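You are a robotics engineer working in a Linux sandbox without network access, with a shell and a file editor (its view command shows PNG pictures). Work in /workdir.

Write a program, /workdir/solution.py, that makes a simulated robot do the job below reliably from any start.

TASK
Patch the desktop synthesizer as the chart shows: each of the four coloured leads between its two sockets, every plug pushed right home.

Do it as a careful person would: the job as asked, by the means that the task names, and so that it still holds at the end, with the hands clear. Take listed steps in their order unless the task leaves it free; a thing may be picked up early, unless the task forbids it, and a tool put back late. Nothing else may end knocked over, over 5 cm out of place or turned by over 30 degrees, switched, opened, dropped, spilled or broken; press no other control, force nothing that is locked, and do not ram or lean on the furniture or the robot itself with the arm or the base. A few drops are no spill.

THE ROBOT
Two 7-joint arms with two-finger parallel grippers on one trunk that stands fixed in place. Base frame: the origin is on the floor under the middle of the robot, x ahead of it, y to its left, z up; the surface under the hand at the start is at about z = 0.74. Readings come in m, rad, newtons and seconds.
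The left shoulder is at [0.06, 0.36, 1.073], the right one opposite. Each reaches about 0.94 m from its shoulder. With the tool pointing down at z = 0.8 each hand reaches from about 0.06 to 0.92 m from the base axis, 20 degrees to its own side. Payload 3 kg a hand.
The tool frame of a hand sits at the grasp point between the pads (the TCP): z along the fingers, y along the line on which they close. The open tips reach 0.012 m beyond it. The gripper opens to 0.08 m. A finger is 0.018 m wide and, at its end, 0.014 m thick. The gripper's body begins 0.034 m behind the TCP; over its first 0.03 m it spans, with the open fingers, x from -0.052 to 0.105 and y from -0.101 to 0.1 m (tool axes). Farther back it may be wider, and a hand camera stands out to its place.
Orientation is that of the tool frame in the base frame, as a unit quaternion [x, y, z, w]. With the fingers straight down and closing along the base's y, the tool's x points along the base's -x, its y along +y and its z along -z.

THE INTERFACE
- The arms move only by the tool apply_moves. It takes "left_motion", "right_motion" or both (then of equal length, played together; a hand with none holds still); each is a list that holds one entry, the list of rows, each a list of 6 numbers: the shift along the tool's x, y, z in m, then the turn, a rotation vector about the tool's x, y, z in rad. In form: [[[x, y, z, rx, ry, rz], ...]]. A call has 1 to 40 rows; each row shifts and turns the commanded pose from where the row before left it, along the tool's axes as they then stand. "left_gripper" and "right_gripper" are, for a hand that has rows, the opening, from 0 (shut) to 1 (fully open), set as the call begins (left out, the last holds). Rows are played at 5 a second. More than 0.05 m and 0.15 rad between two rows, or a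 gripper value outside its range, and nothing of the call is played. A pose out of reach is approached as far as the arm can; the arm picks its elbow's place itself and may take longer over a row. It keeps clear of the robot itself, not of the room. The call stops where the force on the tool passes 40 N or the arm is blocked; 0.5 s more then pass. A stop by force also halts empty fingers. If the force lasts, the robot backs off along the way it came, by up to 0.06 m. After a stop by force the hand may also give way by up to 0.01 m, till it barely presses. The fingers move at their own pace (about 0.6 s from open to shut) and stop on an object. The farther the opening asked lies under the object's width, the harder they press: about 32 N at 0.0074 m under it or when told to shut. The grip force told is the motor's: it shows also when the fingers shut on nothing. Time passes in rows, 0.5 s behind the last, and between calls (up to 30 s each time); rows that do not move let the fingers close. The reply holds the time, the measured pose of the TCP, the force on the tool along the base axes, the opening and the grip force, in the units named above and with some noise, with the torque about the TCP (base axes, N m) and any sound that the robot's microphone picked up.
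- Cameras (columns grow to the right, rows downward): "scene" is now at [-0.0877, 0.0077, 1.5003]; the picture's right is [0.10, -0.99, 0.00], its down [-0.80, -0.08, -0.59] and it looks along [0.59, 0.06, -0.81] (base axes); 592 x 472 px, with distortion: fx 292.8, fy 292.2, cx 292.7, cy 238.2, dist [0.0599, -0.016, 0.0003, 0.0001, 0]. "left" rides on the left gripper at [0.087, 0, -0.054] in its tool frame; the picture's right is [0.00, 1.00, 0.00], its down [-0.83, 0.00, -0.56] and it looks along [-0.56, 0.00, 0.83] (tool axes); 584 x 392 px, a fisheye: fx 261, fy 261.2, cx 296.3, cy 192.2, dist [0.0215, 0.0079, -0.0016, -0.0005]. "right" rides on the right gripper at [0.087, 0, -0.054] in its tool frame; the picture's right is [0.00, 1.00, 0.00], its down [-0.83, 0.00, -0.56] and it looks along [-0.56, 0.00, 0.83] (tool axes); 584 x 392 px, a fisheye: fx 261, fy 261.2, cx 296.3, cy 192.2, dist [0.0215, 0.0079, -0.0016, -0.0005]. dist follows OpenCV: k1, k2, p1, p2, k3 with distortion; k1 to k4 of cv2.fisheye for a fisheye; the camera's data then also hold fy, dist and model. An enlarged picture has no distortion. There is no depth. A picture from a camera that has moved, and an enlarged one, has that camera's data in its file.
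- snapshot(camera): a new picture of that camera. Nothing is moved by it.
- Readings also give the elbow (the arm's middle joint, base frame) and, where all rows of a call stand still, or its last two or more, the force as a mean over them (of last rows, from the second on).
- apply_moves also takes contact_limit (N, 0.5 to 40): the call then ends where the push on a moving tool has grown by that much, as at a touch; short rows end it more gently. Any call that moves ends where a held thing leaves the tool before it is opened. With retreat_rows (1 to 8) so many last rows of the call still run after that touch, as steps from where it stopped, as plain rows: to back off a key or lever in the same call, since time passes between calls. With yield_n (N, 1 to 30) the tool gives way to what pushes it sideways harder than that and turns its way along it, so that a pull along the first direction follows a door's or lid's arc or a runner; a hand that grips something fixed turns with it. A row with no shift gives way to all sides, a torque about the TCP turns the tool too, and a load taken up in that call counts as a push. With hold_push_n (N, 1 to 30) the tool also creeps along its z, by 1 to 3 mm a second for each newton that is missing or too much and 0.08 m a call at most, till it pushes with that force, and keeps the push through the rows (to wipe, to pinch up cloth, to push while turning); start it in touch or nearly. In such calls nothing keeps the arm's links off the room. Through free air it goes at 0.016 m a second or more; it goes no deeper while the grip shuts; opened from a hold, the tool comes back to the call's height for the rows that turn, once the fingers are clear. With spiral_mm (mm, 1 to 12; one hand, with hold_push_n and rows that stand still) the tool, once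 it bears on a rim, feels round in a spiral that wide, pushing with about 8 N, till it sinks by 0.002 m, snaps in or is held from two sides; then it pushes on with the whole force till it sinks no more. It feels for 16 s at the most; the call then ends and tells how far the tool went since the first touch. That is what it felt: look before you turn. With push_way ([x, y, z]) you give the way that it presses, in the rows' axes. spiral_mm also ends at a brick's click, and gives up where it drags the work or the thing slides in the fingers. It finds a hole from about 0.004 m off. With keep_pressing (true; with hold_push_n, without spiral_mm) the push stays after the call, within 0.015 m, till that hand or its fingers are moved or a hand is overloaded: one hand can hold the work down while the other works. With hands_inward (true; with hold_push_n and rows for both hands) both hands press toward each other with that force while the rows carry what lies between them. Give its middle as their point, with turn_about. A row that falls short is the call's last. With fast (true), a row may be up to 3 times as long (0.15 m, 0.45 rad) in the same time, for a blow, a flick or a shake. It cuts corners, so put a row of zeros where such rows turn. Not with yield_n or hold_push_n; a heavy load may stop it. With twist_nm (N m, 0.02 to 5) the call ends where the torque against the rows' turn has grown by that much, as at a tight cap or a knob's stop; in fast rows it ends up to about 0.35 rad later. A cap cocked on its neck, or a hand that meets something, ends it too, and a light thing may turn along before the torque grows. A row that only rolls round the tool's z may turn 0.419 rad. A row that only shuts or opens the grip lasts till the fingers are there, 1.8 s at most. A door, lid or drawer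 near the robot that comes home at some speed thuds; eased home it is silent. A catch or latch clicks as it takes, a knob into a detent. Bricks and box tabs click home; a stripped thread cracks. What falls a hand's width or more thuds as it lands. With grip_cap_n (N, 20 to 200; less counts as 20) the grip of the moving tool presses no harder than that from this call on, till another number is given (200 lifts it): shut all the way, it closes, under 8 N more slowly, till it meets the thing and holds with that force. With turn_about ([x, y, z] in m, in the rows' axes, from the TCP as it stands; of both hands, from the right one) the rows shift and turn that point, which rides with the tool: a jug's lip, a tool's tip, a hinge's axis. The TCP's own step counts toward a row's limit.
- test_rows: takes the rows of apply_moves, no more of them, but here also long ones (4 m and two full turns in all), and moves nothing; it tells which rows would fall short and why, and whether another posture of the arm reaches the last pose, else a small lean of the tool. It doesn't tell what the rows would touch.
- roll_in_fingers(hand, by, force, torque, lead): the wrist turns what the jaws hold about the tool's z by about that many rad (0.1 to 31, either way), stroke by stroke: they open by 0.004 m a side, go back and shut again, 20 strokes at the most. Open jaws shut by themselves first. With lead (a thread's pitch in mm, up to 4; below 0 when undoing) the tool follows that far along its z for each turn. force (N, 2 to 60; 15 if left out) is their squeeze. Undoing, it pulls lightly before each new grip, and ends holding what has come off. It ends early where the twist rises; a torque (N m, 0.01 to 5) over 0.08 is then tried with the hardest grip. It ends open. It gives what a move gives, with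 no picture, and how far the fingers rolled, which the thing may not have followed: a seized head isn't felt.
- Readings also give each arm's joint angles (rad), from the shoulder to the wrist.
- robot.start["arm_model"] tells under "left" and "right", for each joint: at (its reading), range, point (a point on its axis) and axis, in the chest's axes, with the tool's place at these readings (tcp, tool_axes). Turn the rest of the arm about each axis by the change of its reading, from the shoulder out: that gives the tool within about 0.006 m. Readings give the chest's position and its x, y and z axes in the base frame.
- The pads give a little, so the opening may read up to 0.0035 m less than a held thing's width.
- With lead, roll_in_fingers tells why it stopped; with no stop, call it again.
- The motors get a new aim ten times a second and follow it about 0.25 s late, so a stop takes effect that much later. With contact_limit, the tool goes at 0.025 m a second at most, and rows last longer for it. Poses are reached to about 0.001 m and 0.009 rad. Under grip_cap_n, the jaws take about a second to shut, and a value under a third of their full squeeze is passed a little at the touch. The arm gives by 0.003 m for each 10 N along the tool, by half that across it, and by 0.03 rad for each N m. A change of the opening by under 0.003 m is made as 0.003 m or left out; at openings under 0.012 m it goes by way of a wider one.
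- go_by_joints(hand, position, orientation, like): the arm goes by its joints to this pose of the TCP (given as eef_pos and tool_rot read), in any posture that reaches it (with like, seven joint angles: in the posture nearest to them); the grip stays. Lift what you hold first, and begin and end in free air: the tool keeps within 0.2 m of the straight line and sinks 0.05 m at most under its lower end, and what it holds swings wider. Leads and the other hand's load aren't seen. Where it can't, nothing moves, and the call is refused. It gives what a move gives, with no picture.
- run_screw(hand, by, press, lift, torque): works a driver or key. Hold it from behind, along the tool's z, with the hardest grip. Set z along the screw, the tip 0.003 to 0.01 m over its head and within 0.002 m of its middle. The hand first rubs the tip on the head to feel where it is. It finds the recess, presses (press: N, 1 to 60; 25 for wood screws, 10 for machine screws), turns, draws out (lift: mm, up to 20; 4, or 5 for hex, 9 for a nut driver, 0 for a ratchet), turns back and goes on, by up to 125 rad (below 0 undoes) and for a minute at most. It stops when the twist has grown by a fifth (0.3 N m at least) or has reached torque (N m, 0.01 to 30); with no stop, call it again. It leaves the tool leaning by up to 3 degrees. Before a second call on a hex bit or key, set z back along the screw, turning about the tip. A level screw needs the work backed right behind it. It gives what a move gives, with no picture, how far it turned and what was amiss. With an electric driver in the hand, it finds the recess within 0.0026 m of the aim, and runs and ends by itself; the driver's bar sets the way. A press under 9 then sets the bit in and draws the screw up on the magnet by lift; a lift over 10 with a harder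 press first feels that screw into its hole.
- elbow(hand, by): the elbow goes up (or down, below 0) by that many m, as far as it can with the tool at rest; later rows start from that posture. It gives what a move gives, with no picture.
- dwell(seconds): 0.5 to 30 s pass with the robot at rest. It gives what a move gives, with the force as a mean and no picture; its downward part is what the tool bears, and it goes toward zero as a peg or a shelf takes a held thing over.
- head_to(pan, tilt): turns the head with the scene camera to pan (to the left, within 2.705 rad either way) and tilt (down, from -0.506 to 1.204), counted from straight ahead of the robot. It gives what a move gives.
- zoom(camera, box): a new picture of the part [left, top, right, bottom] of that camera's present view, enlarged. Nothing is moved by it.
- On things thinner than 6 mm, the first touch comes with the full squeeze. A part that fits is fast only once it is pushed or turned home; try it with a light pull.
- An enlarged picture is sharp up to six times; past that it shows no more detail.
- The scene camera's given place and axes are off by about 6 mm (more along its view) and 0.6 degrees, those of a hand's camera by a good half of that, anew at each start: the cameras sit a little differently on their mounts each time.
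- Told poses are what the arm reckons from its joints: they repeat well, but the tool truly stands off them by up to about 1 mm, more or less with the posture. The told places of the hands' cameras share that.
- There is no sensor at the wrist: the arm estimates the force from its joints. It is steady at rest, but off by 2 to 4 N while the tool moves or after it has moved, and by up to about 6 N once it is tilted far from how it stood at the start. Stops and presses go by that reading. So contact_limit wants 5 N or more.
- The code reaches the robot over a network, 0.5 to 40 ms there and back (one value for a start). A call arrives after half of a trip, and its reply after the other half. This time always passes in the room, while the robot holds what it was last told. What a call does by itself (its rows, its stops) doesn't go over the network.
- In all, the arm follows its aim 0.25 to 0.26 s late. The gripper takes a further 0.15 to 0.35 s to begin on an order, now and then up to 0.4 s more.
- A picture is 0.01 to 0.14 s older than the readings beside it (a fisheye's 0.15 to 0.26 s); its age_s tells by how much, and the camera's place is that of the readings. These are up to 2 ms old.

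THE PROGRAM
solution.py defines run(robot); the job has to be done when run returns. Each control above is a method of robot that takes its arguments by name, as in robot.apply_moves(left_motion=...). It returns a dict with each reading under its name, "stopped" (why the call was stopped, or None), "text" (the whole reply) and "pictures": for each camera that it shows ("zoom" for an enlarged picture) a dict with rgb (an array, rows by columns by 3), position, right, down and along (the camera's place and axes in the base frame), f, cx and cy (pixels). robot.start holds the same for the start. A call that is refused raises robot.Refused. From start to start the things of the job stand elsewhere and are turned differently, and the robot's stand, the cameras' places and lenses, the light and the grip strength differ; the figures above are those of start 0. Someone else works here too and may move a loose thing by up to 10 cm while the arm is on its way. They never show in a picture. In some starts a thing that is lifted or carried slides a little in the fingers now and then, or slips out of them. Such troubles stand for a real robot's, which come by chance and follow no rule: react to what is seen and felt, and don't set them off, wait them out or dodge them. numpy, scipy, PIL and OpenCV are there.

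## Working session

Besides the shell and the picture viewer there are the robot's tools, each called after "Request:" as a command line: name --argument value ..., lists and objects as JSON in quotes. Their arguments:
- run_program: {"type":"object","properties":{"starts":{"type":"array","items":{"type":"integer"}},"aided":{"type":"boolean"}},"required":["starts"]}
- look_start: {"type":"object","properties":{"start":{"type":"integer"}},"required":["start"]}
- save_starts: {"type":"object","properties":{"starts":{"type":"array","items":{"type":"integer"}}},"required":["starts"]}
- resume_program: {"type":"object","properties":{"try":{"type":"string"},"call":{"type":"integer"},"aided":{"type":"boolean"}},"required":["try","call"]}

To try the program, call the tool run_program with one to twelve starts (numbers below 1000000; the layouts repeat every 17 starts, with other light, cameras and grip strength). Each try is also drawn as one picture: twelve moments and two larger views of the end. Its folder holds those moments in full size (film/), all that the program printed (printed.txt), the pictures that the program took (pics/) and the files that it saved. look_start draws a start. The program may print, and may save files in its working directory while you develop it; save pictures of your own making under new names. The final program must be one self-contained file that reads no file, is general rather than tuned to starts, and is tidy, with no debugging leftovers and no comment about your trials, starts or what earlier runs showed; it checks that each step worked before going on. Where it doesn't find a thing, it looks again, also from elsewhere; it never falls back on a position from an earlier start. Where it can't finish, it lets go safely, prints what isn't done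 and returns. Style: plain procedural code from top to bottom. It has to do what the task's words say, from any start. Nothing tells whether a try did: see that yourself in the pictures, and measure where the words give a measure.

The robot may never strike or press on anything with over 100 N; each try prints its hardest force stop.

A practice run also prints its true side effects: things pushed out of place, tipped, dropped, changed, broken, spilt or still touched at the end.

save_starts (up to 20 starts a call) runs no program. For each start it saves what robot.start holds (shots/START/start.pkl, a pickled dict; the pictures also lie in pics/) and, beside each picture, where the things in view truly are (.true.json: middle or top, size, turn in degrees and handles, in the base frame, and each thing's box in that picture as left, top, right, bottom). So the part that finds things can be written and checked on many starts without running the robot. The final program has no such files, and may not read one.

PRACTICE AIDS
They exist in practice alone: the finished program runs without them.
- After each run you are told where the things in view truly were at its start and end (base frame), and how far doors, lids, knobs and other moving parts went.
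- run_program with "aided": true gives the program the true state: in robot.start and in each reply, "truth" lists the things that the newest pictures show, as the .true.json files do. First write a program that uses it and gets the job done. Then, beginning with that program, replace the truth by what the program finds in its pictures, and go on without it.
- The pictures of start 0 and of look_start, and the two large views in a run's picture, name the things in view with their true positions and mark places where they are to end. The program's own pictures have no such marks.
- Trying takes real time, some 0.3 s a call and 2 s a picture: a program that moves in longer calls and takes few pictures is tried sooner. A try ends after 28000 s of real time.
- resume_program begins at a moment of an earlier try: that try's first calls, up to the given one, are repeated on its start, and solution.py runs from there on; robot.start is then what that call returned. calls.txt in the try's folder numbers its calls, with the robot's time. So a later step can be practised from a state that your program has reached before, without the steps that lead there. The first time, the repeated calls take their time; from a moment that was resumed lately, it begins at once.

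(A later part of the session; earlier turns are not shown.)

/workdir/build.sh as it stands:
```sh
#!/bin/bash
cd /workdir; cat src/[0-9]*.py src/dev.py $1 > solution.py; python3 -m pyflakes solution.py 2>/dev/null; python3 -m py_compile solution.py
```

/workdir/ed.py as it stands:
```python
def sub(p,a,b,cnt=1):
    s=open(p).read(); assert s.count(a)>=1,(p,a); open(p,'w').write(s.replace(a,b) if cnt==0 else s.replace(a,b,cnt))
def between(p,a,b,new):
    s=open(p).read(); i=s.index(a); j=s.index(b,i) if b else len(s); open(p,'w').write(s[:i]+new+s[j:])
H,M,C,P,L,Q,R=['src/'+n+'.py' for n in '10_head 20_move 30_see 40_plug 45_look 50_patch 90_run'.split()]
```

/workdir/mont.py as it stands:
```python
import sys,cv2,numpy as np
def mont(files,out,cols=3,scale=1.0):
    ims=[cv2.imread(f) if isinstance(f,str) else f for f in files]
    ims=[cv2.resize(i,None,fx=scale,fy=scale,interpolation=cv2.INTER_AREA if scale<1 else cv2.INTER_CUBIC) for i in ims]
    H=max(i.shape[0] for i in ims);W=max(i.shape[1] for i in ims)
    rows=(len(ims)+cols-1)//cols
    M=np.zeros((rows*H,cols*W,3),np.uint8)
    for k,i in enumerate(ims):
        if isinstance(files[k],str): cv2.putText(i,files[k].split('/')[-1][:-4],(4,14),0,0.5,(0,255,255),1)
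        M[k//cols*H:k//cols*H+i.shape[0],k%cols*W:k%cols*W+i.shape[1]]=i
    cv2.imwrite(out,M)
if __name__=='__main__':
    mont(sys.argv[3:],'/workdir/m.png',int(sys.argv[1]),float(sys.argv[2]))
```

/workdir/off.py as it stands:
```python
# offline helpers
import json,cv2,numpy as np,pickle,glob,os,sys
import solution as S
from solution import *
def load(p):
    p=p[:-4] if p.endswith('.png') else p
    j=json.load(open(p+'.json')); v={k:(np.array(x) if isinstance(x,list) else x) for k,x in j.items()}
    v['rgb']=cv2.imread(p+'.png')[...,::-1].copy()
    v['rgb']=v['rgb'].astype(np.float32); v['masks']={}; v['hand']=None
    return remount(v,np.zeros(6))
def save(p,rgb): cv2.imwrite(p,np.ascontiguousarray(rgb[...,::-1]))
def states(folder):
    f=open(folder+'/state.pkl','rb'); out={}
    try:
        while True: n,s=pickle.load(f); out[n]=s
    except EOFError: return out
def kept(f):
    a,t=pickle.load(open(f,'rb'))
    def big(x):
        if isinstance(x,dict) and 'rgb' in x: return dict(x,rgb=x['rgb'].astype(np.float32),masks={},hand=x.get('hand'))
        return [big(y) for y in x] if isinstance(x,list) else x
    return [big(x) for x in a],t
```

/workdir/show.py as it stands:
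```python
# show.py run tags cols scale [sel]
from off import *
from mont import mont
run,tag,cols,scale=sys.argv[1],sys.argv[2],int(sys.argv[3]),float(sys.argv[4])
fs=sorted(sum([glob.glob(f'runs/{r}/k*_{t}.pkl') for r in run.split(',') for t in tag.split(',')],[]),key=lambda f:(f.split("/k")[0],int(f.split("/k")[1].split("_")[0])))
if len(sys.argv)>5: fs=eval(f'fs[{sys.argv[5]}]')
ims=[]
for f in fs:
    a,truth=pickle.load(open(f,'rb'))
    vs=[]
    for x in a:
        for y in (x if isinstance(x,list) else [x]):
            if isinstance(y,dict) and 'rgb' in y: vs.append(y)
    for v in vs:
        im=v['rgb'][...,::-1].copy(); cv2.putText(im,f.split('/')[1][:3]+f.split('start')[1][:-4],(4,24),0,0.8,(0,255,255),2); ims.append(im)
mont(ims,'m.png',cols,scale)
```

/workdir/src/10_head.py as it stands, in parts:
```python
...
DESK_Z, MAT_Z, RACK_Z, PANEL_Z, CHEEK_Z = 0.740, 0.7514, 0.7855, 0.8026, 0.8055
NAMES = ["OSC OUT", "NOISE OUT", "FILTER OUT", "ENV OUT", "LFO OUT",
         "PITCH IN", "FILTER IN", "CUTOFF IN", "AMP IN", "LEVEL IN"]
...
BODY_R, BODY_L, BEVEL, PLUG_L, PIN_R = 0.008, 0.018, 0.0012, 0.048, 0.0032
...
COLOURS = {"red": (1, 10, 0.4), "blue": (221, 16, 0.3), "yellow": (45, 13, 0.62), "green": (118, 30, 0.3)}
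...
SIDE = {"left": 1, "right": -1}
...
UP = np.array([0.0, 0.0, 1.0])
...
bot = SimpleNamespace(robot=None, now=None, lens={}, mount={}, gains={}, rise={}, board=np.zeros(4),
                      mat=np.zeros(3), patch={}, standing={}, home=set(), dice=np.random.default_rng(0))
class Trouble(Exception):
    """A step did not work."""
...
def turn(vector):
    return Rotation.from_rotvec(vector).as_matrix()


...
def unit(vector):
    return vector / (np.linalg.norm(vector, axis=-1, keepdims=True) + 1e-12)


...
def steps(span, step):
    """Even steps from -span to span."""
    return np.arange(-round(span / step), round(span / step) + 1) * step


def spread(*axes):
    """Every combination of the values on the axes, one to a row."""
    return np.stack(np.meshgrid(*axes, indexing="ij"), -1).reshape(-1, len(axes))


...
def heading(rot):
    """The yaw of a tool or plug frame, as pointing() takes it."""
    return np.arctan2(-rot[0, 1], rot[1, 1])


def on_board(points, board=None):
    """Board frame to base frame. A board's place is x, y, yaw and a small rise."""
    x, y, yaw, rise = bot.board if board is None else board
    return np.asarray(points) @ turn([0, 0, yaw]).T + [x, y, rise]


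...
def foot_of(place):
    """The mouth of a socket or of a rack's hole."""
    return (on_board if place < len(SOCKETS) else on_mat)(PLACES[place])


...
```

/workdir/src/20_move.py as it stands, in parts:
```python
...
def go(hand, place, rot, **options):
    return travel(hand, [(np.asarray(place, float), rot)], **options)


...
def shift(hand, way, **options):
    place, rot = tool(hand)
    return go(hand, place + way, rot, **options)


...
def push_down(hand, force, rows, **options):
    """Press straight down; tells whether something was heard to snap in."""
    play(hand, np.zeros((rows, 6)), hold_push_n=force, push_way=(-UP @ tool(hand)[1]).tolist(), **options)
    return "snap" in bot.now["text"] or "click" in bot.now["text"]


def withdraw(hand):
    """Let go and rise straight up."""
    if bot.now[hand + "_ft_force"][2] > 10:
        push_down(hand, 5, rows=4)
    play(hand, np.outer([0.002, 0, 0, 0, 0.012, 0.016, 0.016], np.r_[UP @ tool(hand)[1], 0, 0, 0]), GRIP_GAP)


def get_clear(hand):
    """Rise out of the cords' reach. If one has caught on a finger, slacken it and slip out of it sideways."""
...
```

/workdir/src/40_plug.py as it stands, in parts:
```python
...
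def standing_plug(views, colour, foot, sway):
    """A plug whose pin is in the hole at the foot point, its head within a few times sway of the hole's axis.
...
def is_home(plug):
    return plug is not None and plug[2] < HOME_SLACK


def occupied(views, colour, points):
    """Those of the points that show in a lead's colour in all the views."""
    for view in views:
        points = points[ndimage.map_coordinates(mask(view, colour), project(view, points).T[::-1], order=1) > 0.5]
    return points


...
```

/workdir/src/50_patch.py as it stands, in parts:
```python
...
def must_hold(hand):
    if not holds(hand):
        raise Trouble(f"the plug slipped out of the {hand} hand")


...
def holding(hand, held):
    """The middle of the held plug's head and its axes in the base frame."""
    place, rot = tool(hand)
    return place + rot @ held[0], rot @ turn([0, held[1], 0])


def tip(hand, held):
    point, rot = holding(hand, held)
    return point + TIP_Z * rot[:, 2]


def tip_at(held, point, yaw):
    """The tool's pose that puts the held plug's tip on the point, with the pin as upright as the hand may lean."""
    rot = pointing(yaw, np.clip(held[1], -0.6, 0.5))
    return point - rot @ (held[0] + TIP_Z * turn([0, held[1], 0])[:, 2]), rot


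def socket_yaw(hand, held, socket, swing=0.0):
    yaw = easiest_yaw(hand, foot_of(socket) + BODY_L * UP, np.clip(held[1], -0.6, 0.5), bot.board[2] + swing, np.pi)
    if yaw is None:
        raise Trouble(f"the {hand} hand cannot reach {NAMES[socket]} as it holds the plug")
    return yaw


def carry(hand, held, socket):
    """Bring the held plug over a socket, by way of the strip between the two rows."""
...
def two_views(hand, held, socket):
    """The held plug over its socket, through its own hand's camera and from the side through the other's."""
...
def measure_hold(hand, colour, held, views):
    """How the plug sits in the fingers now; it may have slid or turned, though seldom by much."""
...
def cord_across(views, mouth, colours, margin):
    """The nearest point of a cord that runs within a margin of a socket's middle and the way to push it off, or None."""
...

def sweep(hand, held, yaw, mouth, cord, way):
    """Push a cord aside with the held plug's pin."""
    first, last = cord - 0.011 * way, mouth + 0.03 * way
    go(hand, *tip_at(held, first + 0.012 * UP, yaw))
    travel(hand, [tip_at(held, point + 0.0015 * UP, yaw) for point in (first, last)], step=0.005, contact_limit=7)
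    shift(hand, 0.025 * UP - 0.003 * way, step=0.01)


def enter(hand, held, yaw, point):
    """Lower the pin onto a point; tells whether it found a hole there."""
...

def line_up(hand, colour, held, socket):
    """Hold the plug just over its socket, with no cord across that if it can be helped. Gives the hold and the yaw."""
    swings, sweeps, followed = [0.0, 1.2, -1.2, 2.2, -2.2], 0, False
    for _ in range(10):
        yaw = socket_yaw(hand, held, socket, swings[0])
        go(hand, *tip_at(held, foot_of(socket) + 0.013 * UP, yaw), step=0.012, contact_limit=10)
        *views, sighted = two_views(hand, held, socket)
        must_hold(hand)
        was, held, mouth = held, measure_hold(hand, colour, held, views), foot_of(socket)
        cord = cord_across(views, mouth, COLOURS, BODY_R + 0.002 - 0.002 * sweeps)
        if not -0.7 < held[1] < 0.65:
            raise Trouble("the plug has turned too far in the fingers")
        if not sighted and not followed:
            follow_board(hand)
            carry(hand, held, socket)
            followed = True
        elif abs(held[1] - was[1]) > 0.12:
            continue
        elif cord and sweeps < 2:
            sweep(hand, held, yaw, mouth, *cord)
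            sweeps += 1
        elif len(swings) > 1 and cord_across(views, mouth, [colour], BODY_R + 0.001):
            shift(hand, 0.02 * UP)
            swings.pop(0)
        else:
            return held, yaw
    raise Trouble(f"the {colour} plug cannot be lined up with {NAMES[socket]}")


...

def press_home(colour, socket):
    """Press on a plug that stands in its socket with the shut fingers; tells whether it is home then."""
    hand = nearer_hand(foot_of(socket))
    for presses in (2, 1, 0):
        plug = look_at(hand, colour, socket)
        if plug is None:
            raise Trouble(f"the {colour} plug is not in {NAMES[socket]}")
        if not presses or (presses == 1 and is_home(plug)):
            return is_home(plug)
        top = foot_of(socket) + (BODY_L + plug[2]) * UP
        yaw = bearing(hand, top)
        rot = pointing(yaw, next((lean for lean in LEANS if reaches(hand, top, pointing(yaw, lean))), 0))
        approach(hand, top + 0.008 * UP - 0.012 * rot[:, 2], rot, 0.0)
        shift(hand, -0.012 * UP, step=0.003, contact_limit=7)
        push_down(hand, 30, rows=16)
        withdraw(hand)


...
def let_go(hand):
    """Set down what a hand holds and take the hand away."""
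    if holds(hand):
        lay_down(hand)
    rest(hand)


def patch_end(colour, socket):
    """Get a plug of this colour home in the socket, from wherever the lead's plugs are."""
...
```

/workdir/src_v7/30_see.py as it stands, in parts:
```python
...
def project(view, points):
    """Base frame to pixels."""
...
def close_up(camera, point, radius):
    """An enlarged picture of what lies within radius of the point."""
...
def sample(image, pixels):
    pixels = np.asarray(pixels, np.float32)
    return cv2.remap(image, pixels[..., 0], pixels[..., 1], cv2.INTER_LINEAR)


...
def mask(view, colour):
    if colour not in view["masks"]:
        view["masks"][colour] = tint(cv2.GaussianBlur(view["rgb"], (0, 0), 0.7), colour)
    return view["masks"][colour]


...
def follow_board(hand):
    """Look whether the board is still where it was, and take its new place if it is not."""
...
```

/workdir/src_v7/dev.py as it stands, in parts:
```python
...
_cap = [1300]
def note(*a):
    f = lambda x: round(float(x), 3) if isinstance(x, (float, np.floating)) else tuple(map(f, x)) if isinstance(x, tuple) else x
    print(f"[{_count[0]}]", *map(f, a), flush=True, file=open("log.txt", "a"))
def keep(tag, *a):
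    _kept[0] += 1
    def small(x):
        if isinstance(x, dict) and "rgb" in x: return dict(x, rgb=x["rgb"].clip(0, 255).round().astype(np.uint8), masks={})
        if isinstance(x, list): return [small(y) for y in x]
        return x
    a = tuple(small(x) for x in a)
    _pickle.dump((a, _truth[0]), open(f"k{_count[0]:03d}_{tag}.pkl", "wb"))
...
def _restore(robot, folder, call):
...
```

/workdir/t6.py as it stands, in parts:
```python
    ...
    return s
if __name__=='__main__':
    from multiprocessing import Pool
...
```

View /workdir/m.png

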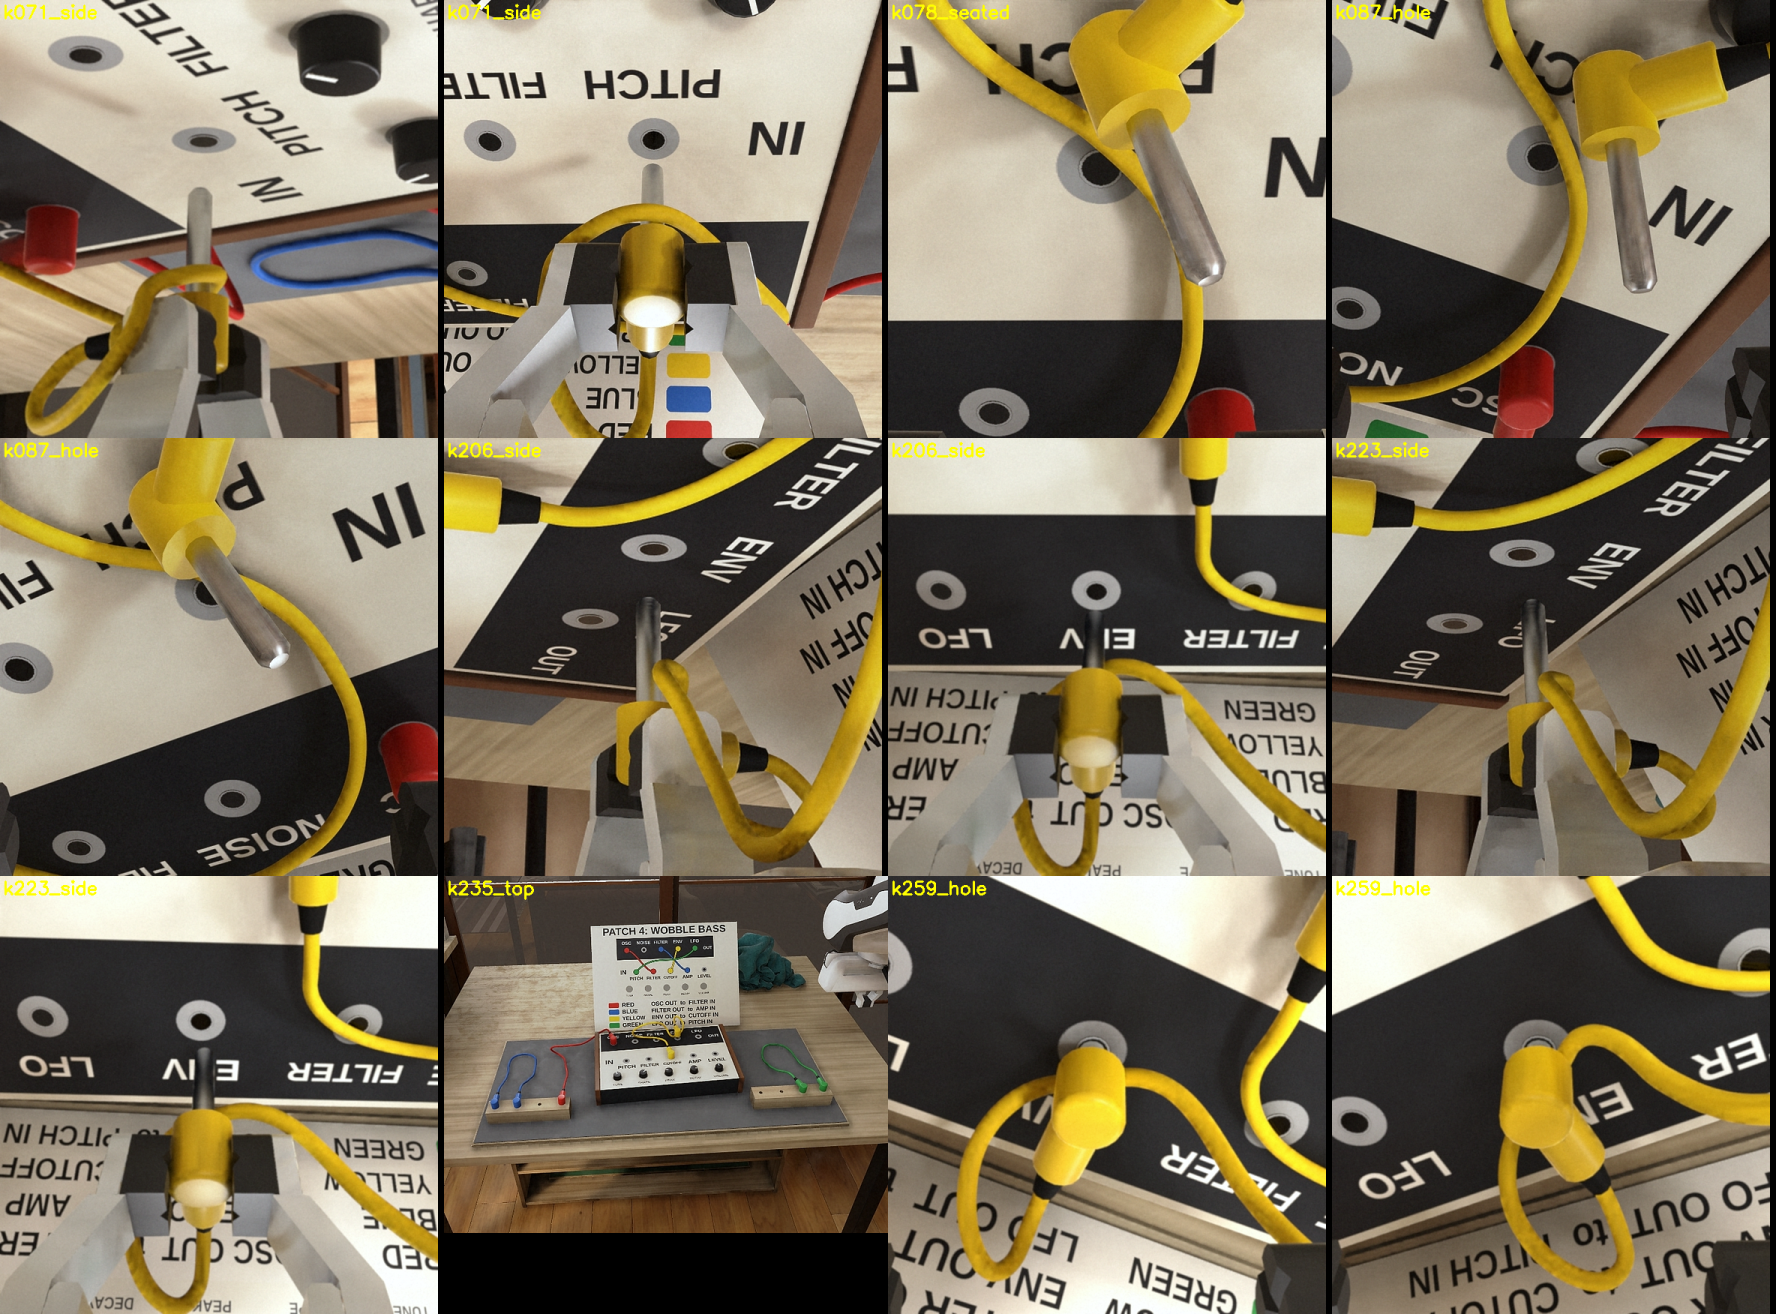

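```bash
cd /workdir && cat > t7.py <<'E'
from off import *
S.note=lambda *a: None
def at_pin(views,colour,head):
    points = head + spread(steps(0.009, 0.001), steps(0.009, 0.001), -np.arange(0.011, 0.05, 0.001))
    points = points[np.linalg.norm((points - head)[:, :2], axis=1) < BODY_R + 0.001]
    past = np.linalg.norm(np.cross(points - head, unit(points - views[1]["eye"])), axis=1) > 0.014
    return len(occupied(views, colour, points[past]))
def one(f):
    try:
        a,truth=kept(f)
        side,own,held,(place,rot),socket,board=a[:6]
        views=[own,side]
        head=place+rot@held[0]
        colour=max(COLOURS,key=lambda c: min(sample(mask(v,c),project(v,(head+spread(*[steps(0.008,0.004)]*3))[:,None])).mean() for v in views))
        n=at_pin(views,colour,head); n2=None
        if n>5:
            S.tool=lambda hand:(place,rot)
            h2=measure_hold('left',colour,held,views); n2=at_pin(views,colour,place+rot@h2[0])
            return f,colour,socket,n,n2,round(h2[1],2)
        return f,colour,socket,n,n2
    except Exception as e: return f,'skip',repr(e)
if __name__=='__main__':
    from multiprocessing import Pool
    fs=[f for f in sorted(glob.glob('runs/*/k*_side.pkl')) if int(f[5:8])>=30]
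    with Pool(2) as P: rs=P.map(one,fs)
    print(len(rs),sum(r[1]=='skip' for r in rs))
    for r in rs:
        if r[1]!='skip' and r[3]>5: print(r)
E
time python3 t7.py
```

```text
288 0
('runs/035_start17/k075_side.pkl', 'red', 0, 101, 105, np.float64(-0.04))
('runs/035_start17/k104_side.pkl', 'yellow', 3, 44, 31, np.float64(0.26))
('runs/035_start17/k208_side.pkl', 'green', 4, 107, 36, np.float64(0.09))
('runs/035_start18/k075_side.pkl', 'red', 0, 135, 83, np.float64(0.0))
('runs/035_start18/k105_side.pkl', 'yellow', 3, 44, 61, np.float64(0.32))
('runs/035_start18/k165_side.pkl', 'green', 4, 72, 150, np.float64(0.16))
('runs/035_start19/k075_side.pkl', 'red', 0, 179, 169, np.float64(0.09))
('runs/035_start19/k103_side.pkl', 'yellow', 3, 159, 118, np.float64(0.04))
('runs/035_start19/k158_side.pkl', 'green', 4, 80, 43, np.float64(0.0))
('runs/035_start20/k076_side.pkl', 'red', 0, 129, 114, np.float64(-0.0))
('runs/035_start20/k104_side.pkl', 'yellow', 3, 112, 84, np.float64(0.19))
('runs/035_start20/k162_side.pkl', 'green', 4, 93, 93, np.float64(0.1))
('runs/035_start25/k076_side.pkl', 'red', 0, 158, 145, np.float64(-0.02))
('runs/035_start25/k155_side.pkl', 'yellow', 3, 395, 422, np.float64(0.12))
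('runs/035_start25/k168_side.pkl', 'yellow', 3, 22, 26, np.float64(0.14))
('runs/035_start25/k277_side.pkl', 'green', 4, 21, 17, np.float64(0.0))
('runs/035_start31/k075_side.pkl', 'red', 0, 162, 178, np.float64(-0.0))
('runs/035_start31/k294_side.pkl', 'green', 4, 126, 78, np.float64(-0.02))
('runs/036_start21/k077_side.pkl', 'red', 0, 147, 98, np.float64(0.0))
('runs/036_start21/k106_side.pkl', 'yellow', 3, 140, 109, np.float64(0.17))
('runs/036_start21/k161_side.pkl', 'green', 4, 176, 172, np.float64(0.0))
('runs/036_start22/k075_side.pkl', 'red', 0, 74, 78, np.float64(0.0))
('runs/036_start22/k103_side.pkl', 'yellow', 3, 132, 75, np.float64(0.09))
('runs/036_start22/k162_side.pkl', 'green', 4, 107, 102, np.float64(0.0))
('runs/036_start23/k075_side.pkl', 'red', 0, 142, 135, np.float64(-0.03))
('runs/036_start23/k102_side.pkl', 'yellow', 3, 71, 21, np.float64(-0.02))
('runs/036_start23/k162_side.pkl', 'green', 4, 43, 27, np.float64(-0.0))
('runs/036_start24/k076_side.pkl', 'red', 0, 80, 84, np.float64(-0.02))
('runs/036_start24/k105_side.pkl', 'yellow', 3, 130, 91, np.float64(0.09))
('runs/036_start24/k163_side.pkl', 'green', 4, 192, 184, np.float64(0.08))
('runs/036_start26/k077_side.pkl', 'red', 0, 168, 109, np.float64(-0.02))
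('runs/036_start26/k467_side.pkl', 'green', 4, 91, 63, np.float64(0.09))
('runs/036_start27/k076_side.pkl', 'red', 0, 96, 77, np.float64(-0.02))
('runs/036_start27/k105_side.pkl', 'yellow', 3, 137, 78, np.float64(0.2))
('runs/036_start27/k165_side.pkl', 'green', 4, 66, 47, np.float64(-0.0))
('runs/036_start28/k076_side.pkl', 'red', 0, 164, 111, np.float64(0.07))
('runs/036_start28/k104_side.pkl', 'yellow', 3, 19, 20, np.float64(-0.02))
('runs/036_start28/k158_side.pkl', 'green', 4, 49, 59, np.float64(-0.0))
('runs/036_start29/k075_side.pkl', 'red', 0, 16, 21, np.float64(-0.04))
('runs/036_start29/k103_side.pkl', 'yellow', 3, 88, 80, np.float64(-0.02))
('runs/036_start29/k162_side.pkl', 'green', 4, 126, 108, np.float64(-0.02))
('runs/036_start30/k075_side.pkl', 'red', 0, 126, 135, np.float64(-0.03))
('runs/036_start30/k104_side.pkl', 'yellow', 3, 58, 30, np.float64(0.26))
('runs/036_start30/k162_side.pkl', 'green', 4, 120, 90, np.float64(0.09))
('runs/036_start32/k076_side.pkl', 'red', 0, 147, 127, np.float64(-0.02))
('runs/036_start32/k105_side.pkl', 'yellow', 3, 150, 107, np.float64(0.21))
('runs/036_start32/k160_side.pkl', 'green', 4, 127, 107, np.float64(-0.0))
('runs/036_start42/k075_side.pkl', 'red', 0, 122, 155, np.float64(-0.02))
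('runs/036_start42/k231_side.pkl', 'yellow', 7, 7, 0, np.float64(0.03))
('runs/036_start42/k303_side.pkl', 'green', 4, 48, 22, np.float64(-0.02))
('runs/036_start48/k076_side.pkl', 'red', 0, 134, 135, np.float64(-0.0))
('runs/036_start48/k386_side.pkl', 'green', 4, 78, 55, np.float64(0.0))
('runs/037_start25/k077_side.pkl', 'red', 0, 135, 115, np.float64(-0.02))
('runs/037_start25/k251_side.pkl', 'green', 4, 88, 67, np.float64(0.02))
('runs/037_start25/k273_side.pkl', 'green', 4, 6, 3, np.float64(0.02))
('runs/037_start25/k761_side.pkl', 'yellow', 7, 165, 105, np.float64(0.0))
('runs/037_start25/k772_side.pkl', 'yellow', 7, 431, 478, np.float64(0.0))
('runs/037_start25/k783_side.pkl', 'yellow', 7, 474, 482, np.float64(0.0))
('runs/037_start25/k808_side.pkl', 'yellow', 7, 405, 332, np.float64(0.05))
('runs/037_start25/k819_side.pkl', 'yellow', 7, 241, 327, np.float64(0.05))
('runs/037_start26/k075_side.pkl', 'red', 0, 146, 154, np.float64(-0.0))
('runs/037_start26/k103_side.pkl', 'yellow', 3, 66, 55, np.float64(0.17))
('runs/037_start26/k158_side.pkl', 'green', 4, 49, 87, np.float64(-0.03))
('runs/037_start31/k076_side.pkl', 'red', 0, 129, 147, np.float64(-0.02))
('runs/037_start31/k1010_side.pkl', 'yellow', 7, 1284, 1315, np.float64(-0.01))
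('runs/037_start31/k1021_side.pkl', 'yellow', 7, 1549, 1552, np.float64(0.01))
('runs/037_start31/k1038_side.pkl', 'yellow', 7, 1281, 1179, np.float64(0.09))
('runs/037_start31/k103_side.pkl', 'yellow', 3, 27, 35, np.float64(0.0))
('runs/037_start31/k1049_side.pkl', 'yellow', 7, 1138, 1217, np.float64(0.07))
('runs/037_start31/k1060_side.pkl', 'yellow', 7, 1619, 1509, np.float64(0.07))
('runs/037_start31/k1075_side.pkl', 'yellow', 7, 1472, 1445, np.float64(0.09))
('runs/037_start31/k1086_side.pkl', 'yellow', 7, 1161, 1183, np.float64(0.09))
('runs/037_start31/k158_side.pkl', 'green', 4, 123, 73, np.float64(0.0))
('runs/037_start31/k999_side.pkl', 'yellow', 7, 1324, 1198, np.float64(0.01))
('runs/037_start59/k076_side.pkl', 'red', 0, 72, 62, np.float64(-0.02))
('runs/037_start59/k103_side.pkl', 'yellow', 3, 89, 78, np.float64(0.16))
('runs/037_start59/k168_side.pkl', 'green', 4, 131, 130, np.float64(-0.0))
('runs/038_start25/k010_side.pkl', 'yellow', 7, 452, 514, np.float64(0.0))
('runs/038_start25/k021_side.pkl', 'yellow', 7, 422, 426, np.float64(0.02))
('runs/038_start25/k032_side.pkl', 'yellow', 7, 424, 365, np.float64(0.02))
('runs/038_start25/k047_side.pkl', 'yellow', 7, 13, 62, np.float64(0.05))
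('runs/038_start25/k061_side.pkl', 'yellow', 7, 110, 122, np.float64(0.05))
('runs/038_start25/k072_side.pkl', 'yellow', 7, 325, 347, np.float64(0.06))
('runs/038_start25/k083_side.pkl', 'yellow', 7, 583, 523, np.float64(0.06))
('runs/039_start25/k010_side.pkl', 'yellow', 7, 379, 429, np.float64(0.02))
('runs/039_start25/k021_side.pkl', 'yellow', 7, 457, 455, np.float64(0.02))
('runs/039_start25/k032_side.pkl', 'yellow', 7, 352, 331, np.float64(0.02))
('runs/039_start25/k042_side.pkl', 'yellow', 7, 912, 828, np.float64(0.02))
('runs/039_start25/k051_side.pkl', 'yellow', 7, 30, 37, np.float64(0.0))
('runs/040_start34/k076_side.pkl', 'red', 0, 129, 159, np.float64(-0.02))
('runs/040_start34/k104_side.pkl', 'yellow', 3, 53, 48, np.float64(0.26))
('runs/040_start34/k163_side.pkl', 'green', 4, 74, 43, np.float64(0.09))
('runs/040_start35/k076_side.pkl', 'red', 0, 152, 156, np.float64(-0.0))
('runs/040_start35/k104_side.pkl', 'yellow', 3, 32, 17, np.float64(0.35))
('runs/040_start35/k163_side.pkl', 'green', 4, 44, 24, np.float64(0.17))
('runs/040_start59/k075_side.pkl', 'red', 0, 128, 90, np.float64(-0.0))
('runs/040_start59/k236_side.pkl', 'green', 4, 171, 172, np.float64(0.05))
('runs/040_start65/k077_side.pkl', 'red', 0, 161, 136, np.float64(-0.0))
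('runs/040_start65/k1175_side.pkl', 'blue', 2, 435, 350, np.float64(0.19))
('runs/040_start65/k1183_side.pkl', 'blue', 2, 64, 77, np.float64(0.2))
('runs/040_start65/k1194_side.pkl', 'blue', 2, 14, 12, np.float64(0.22))
('runs/040_start76/k077_side.pkl', 'red', 0, 170, 173, np.float64(-0.02))
('runs/040_start76/k245_side.pkl', 'green', 4, 70, 51, np.float64(0.02))
('runs/040_start82/k076_side.pkl', 'red', 0, 134, 79, np.float64(0.0))
('runs/040_start82/k248_side.pkl', 'green', 4, 103, 74, np.float64(-0.02))
('runs/040_start82/k406_side.pkl', 'yellow', 7, 74, 71, np.float64(0.06))
('runs/042_start65/k071_side.pkl', 'yellow', 5, 699, 804, np.float64(0.0))
('runs/042_start65/k206_side.pkl', 'yellow', 3, 677, 586, np.float64(0.0))
('runs/042_start65/k223_side.pkl', 'yellow', 3, 415, 443, np.float64(0.04))
real	0m24.111s
user	0m38.653s
sys	0m2.727s
```

```bash
cd /workdir && cat > t8.py <<'E'
from off import *
from mont import mont
ims=[]
for f in ['039_start25/k010','039_start25/k042','039_start25/k051','037_start31/k999','037_start31/k1086','040_start65/k641','042_start65/k071','042_start65/k206','035_start25/k155','040_start65/k1175']:
    a,truth=kept('runs/'+f+'_side.pkl')
    side,own,held,(place,rot),socket,board=a[:6]
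    colour='blue' if '1175' in f else 'yellow'
    head=place+rot@held[0]; prot=rot@turn([0,held[1],0])
    pts=spread(np.arange(-0.07,-0.03,0.001),steps(0.025,0.001),[0])
    w=sample(mask(own,colour),project(own,(head+pts@prot.T)[:,None]))[:,0]
    print(f,round(heading(rot),2),round((w*pts[:,1]).sum()/w.sum()*1000,1),round(w.sum()))
    for v in (own,side):
        im=v['rgb'][...,::-1].astype(np.uint8).copy(); cv2.putText(im,f,(4,24),0,0.8,(0,255,255),2); ims.append(im)
mont(ims,'m.png',6,0.5)
E
python3 t8.py
```

```text
039_start25/k010 -0.0 1.0 138
039_start25/k042 1.2 2.5 236
039_start25/k051 -1.2 -0.8 258
037_start31/k999 0.01 9.3 357
037_start31/k1086 0.01 2.6 314
040_start65/k641 0.07 -1.2 186
042_start65/k071 0.06 3.3 317
042_start65/k206 0.06 -11.1 315
035_start25/k155 0.01 -3.0 51
040_start65/k1175 0.27 2.2 225
```

View /workdir/m.png

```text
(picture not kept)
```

```bash
cd /workdir && python3 - <<'E'
from ed import *
sub(Q,'def sweep(hand','''def cord_at_pin(views, colour, head):
    """Whether the held plug's own cord curls in under its head."""
    points = spread(steps(0.009, 0.001), steps(0.009, 0.001), -np.arange(0.011, 0.05, 0.001))
    points = points[np.linalg.norm(points[:, :2], axis=1) < BODY_R + 0.001]
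    past_head = np.linalg.norm(np.cross(points, unit(head + points - views[1]["eye"])), axis=1) > 0.014
    note("at pin", len(occupied(views, colour, head + points[past_head])))
    return len(occupied(views, colour, head + points[past_head])) > 250


def sweep(hand''')
between(Q,'def line_up(','def press_home(','''def line_up(hand, colour, held, socket, swings):
    """Hold the plug just over its socket and sweep cords off that; use up swings of yaw while its own is in the way.

    Gives the hold and the yaw.
    """
    sweeps, followed = 0, False
    for _ in range(12):
        yaw = socket_yaw(hand, held, socket, swings[0])
        go(hand, *tip_at(held, foot_of(socket) + 0.013 * UP, yaw), step=0.012, contact_limit=10)
        *views, sighted = two_views(hand, held, socket)
        must_hold(hand)
        was, held, mouth = held, measure_hold(hand, colour, held, views), foot_of(socket)
        cord = cord_across(views, mouth, COLOURS, BODY_R + 0.002 - 0.002 * sweeps)
        if not -0.7 < held[1] < 0.65:
            raise Trouble("the plug has turned too far in the fingers")
        if not sighted and not followed:
            follow_board(hand)
            carry(hand, held, socket)
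            followed = True
        elif abs(held[1] - was[1]) > 0.12:
            continue
        elif cord and sweeps < 2:
            sweep(hand, held, yaw, mouth, *cord)
            sweeps += 1
        elif len(swings) > 1 and (cord_across(views, mouth, [colour], BODY_R + 0.001)
                                  or cord_at_pin(views, colour, holding(hand, held)[0])):
            shift(hand, 0.02 * UP)
            swings.pop(0)
        else:
            return held, yaw
    raise Trouble(f"the {colour} plug cannot be lined up with {NAMES[socket]}")


def plug_in(hand, colour, held, socket):
    """Take the held plug to a socket and put it in; push it home if the socket is its own and the hand is over it."""
    carry(hand, held, socket)
    swings = [0.0, 1.2, -1.2, 2.2, -2.2, 0.0]
    for attempt in range(4):
        (held, yaw), mouth = line_up(hand, colour, held, socket, swings), foot_of(socket)
        spots = [mouth] + [mouth + 0.0022 * turn(k * np.pi / 3 * UP)[:, 0] for k in range(6 if attempt else 0)]
        if not any(enter(hand, held, yaw, spot) for spot in spots):
            continue
        pushable = held[1] < 0.39 and socket in bot.patch[colour]
        if not pushable:
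            shift(hand, -0.012 * UP, step=0.002, contact_limit=6)
        snapped = pushable and any(push_down(hand, 30, rows=14, yield_n=3) for _ in range(2))
        note("pushed", snapped, (tip(hand, held) - mouth) * 1000, bot.now[hand + "_ft_force"])
        if snapped or not pushable or attempt > 1:
            withdraw(hand)
            bot.standing[colour].append(socket)
            view = close_up(hand, mouth + 0.012 * UP, 0.04)
            keep("seated", view, colour, mouth)
            if snapped and is_home(standing_plug([view], colour, mouth, 0)):
                bot.home.add(socket)
            return get_clear(hand)
        shift(hand, (mouth[2] + 0.013 - tip(hand, held)[2]) * UP, step=0.012)
        must_hold(hand)
        swings = swings[1:] or swings
    raise Trouble(f"the {colour} plug does not go into {NAMES[socket]}")


''')
E
cat > x.py <<'E'

def _run(robot):
    _restore(robot, "042_start65", 61)
    _cap[0] = 330
    a, _ = _pickle.load(open("/workdir/runs/042_start65/k071_side.pkl", "rb"))
    note(bot.standing, bot.home)
    plug_in("left", "yellow", a[2], 5)
    patch_end("yellow", 3)
    note(bot.standing, bot.home)
    for hand in SIDE:
        let_go(hand)
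    keep("top", close_up("scene", on_board([0, 0, PANEL_Z]), 0.35))
E
./build.sh x.py; head -3 runs/042_start65/calls.txt; tail -2 runs/042_start65/calls.txt; grep -n "1165.2" runs/042_start65/calls.txt
```

```text
1 2.6 s apply_moves
2 4.9 s apply_moves
3 5.9 s head_to
756 1516.1 s zoom
757 1519.1 s apply_moves
558:558 1165.2 s apply_moves
```

Request:
resume_program --try "042_start65" --call 558

```text
start 65: the program ran to its end; ended at 1329 s after 105 calls; force stops 0; side effects: none; picture: runs/043_start65/film.png
truly, at the start (base frame, m): red angled lead middle [0.737, 0.178, 0.766]; red angled plug middle [0.626, 0.201, 0.779], turned -90.0 degrees; red angled plug middle [0.626, 0.154, 0.779], turned -90.0 degrees; blue angled lead middle [0.736, 0.274, 0.766]; blue angled plug middle [0.625, 0.297, 0.779], turned -90.0 degrees; blue angled plug middle [0.625, 0.25, 0.779], turned -90.0 degrees; yellow angled lead middle [0.732, -0.326, 0.76]; yellow angled plug middle [0.638, -0.267, 0.759], turned 87.0 degrees; yellow angled plug middle [0.629, -0.344, 0.779], turned -90.0 degrees; green angled lead middle [0.74, -0.416, 0.766]; green angled plug middle [0.629, -0.392, 0.779], turned -90.0 degrees; green angled plug middle [0.629, -0.44, 0.779], turned -90.0 degrees; desktop synthesizer middle [0.726, -0.071, 0.782], turned -90.0 degrees; patching board middle [0.716, -0.071, 0.762], turned -90.0 degrees
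truly, at the end (base frame, m): red angled lead middle [0.776, 0.145, 0.782]; red angled plug middle [0.802, 0.044, 0.797], turned -71.0 degrees; red angled plug middle [0.626, 0.153, 0.779], turned -92.0 degrees; blue angled lead middle [0.736, 0.274, 0.766]; blue angled plug middle [0.625, 0.298, 0.779], turned -90.0 degrees; blue angled plug middle [0.625, 0.25, 0.779], turned -90.0 degrees; yellow angled lead middle [0.8, -0.095, 0.836]; yellow angled plug middle [0.813, -0.124, 0.797], turned -92.0 degrees; yellow angled plug middle [0.741, -0.099, 0.797], turned -80.0 degrees; green angled lead middle [0.736, -0.395, 0.766]; green angled plug middle [0.628, -0.39, 0.779], turned -72.0 degrees; green angled plug middle [0.63, -0.44, 0.779], turned -87.0 degrees; order slip middle [0.82, 0.73, 0.88], its own corners [[0.715, 0.804, 0.88], [0.715, 0.656, 0.88], [0.925, 0.656, 0.88], [0.925, 0.804, 0.88]], 99% lying open
```

```bash
cd /workdir && grep -v -E '^\[[0-9]+\] (fit_board)' runs/043_start65/log.txt | cut -c1-200; python3 show.py 043_start65 side,seated,top 6 0.5
```

```text
[1] {'red': [10, 0], 'blue': [14, 16], 'yellow': [7], 'green': [15, 17]} {0, 7}
[11] fit [ 0.  -1.  -1.5] 1.002 0.894
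[11] fit [-3.637  0.25  -7.186] 115.165 0.802
[11] at pin 752
[20] fit [ 0.008 -0.232  1.25 ] -0.0 0.991
[20] fit [ 0.008 -0.232  1.25 ] -0.0 0.991
[20] cord [3.398 8.484 0.   ] [ 0.339  0.941 -0.   ] 64
[31] fit [ 0.259  0.241 -0.   ] -0.0 0.995
[31] fit [ 0.259  0.241 -0.   ] -0.0 0.995
[31] cord [2.767 7.422 0.   ] [ 0.391  0.92  -0.   ] 58
[42] fit [-0.224 -0.258 -0.5  ] 1.002 1.09
[42] cord [0.508 2.717 0.   ] [ 0.242  0.97  -0.   ] 127
[42] cord [0.508 2.717 0.   ] [ 0.242  0.97  -0.   ] 127
[51] fit [-0.703  1.493 -0.238] -2.577 1.124
[51] at pin 154
[56] pushed False [  0.351  -0.151 -12.307] [0.1, 0.2, 2.1]
[68] standing yellow [ 0.508 -0.92  16.   ] -1.117 0.874
[68] plan yellow ENV OUT left None
[77] standing yellow [-0.569  0.459 20.5  ] -1.135 0.841
[77] plan yellow ENV OUT right (0.0, 0.0, -1.135)
[92] fit [0.509 0.75  1.25 ] 0.0 1.256
[92] at pin 0
[95] pushed True [  1.503   0.755 -33.476] [-1.2, 0.6, 28.4]
[99] standing yellow [ 0.   0.  -0.5] -0.018 0.94
[100] {'red': [10, 0], 'blue': [14, 16], 'yellow': [7, 3], 'green': [15, 17]} {0, 3, 7}
[105] real time 430.808
```

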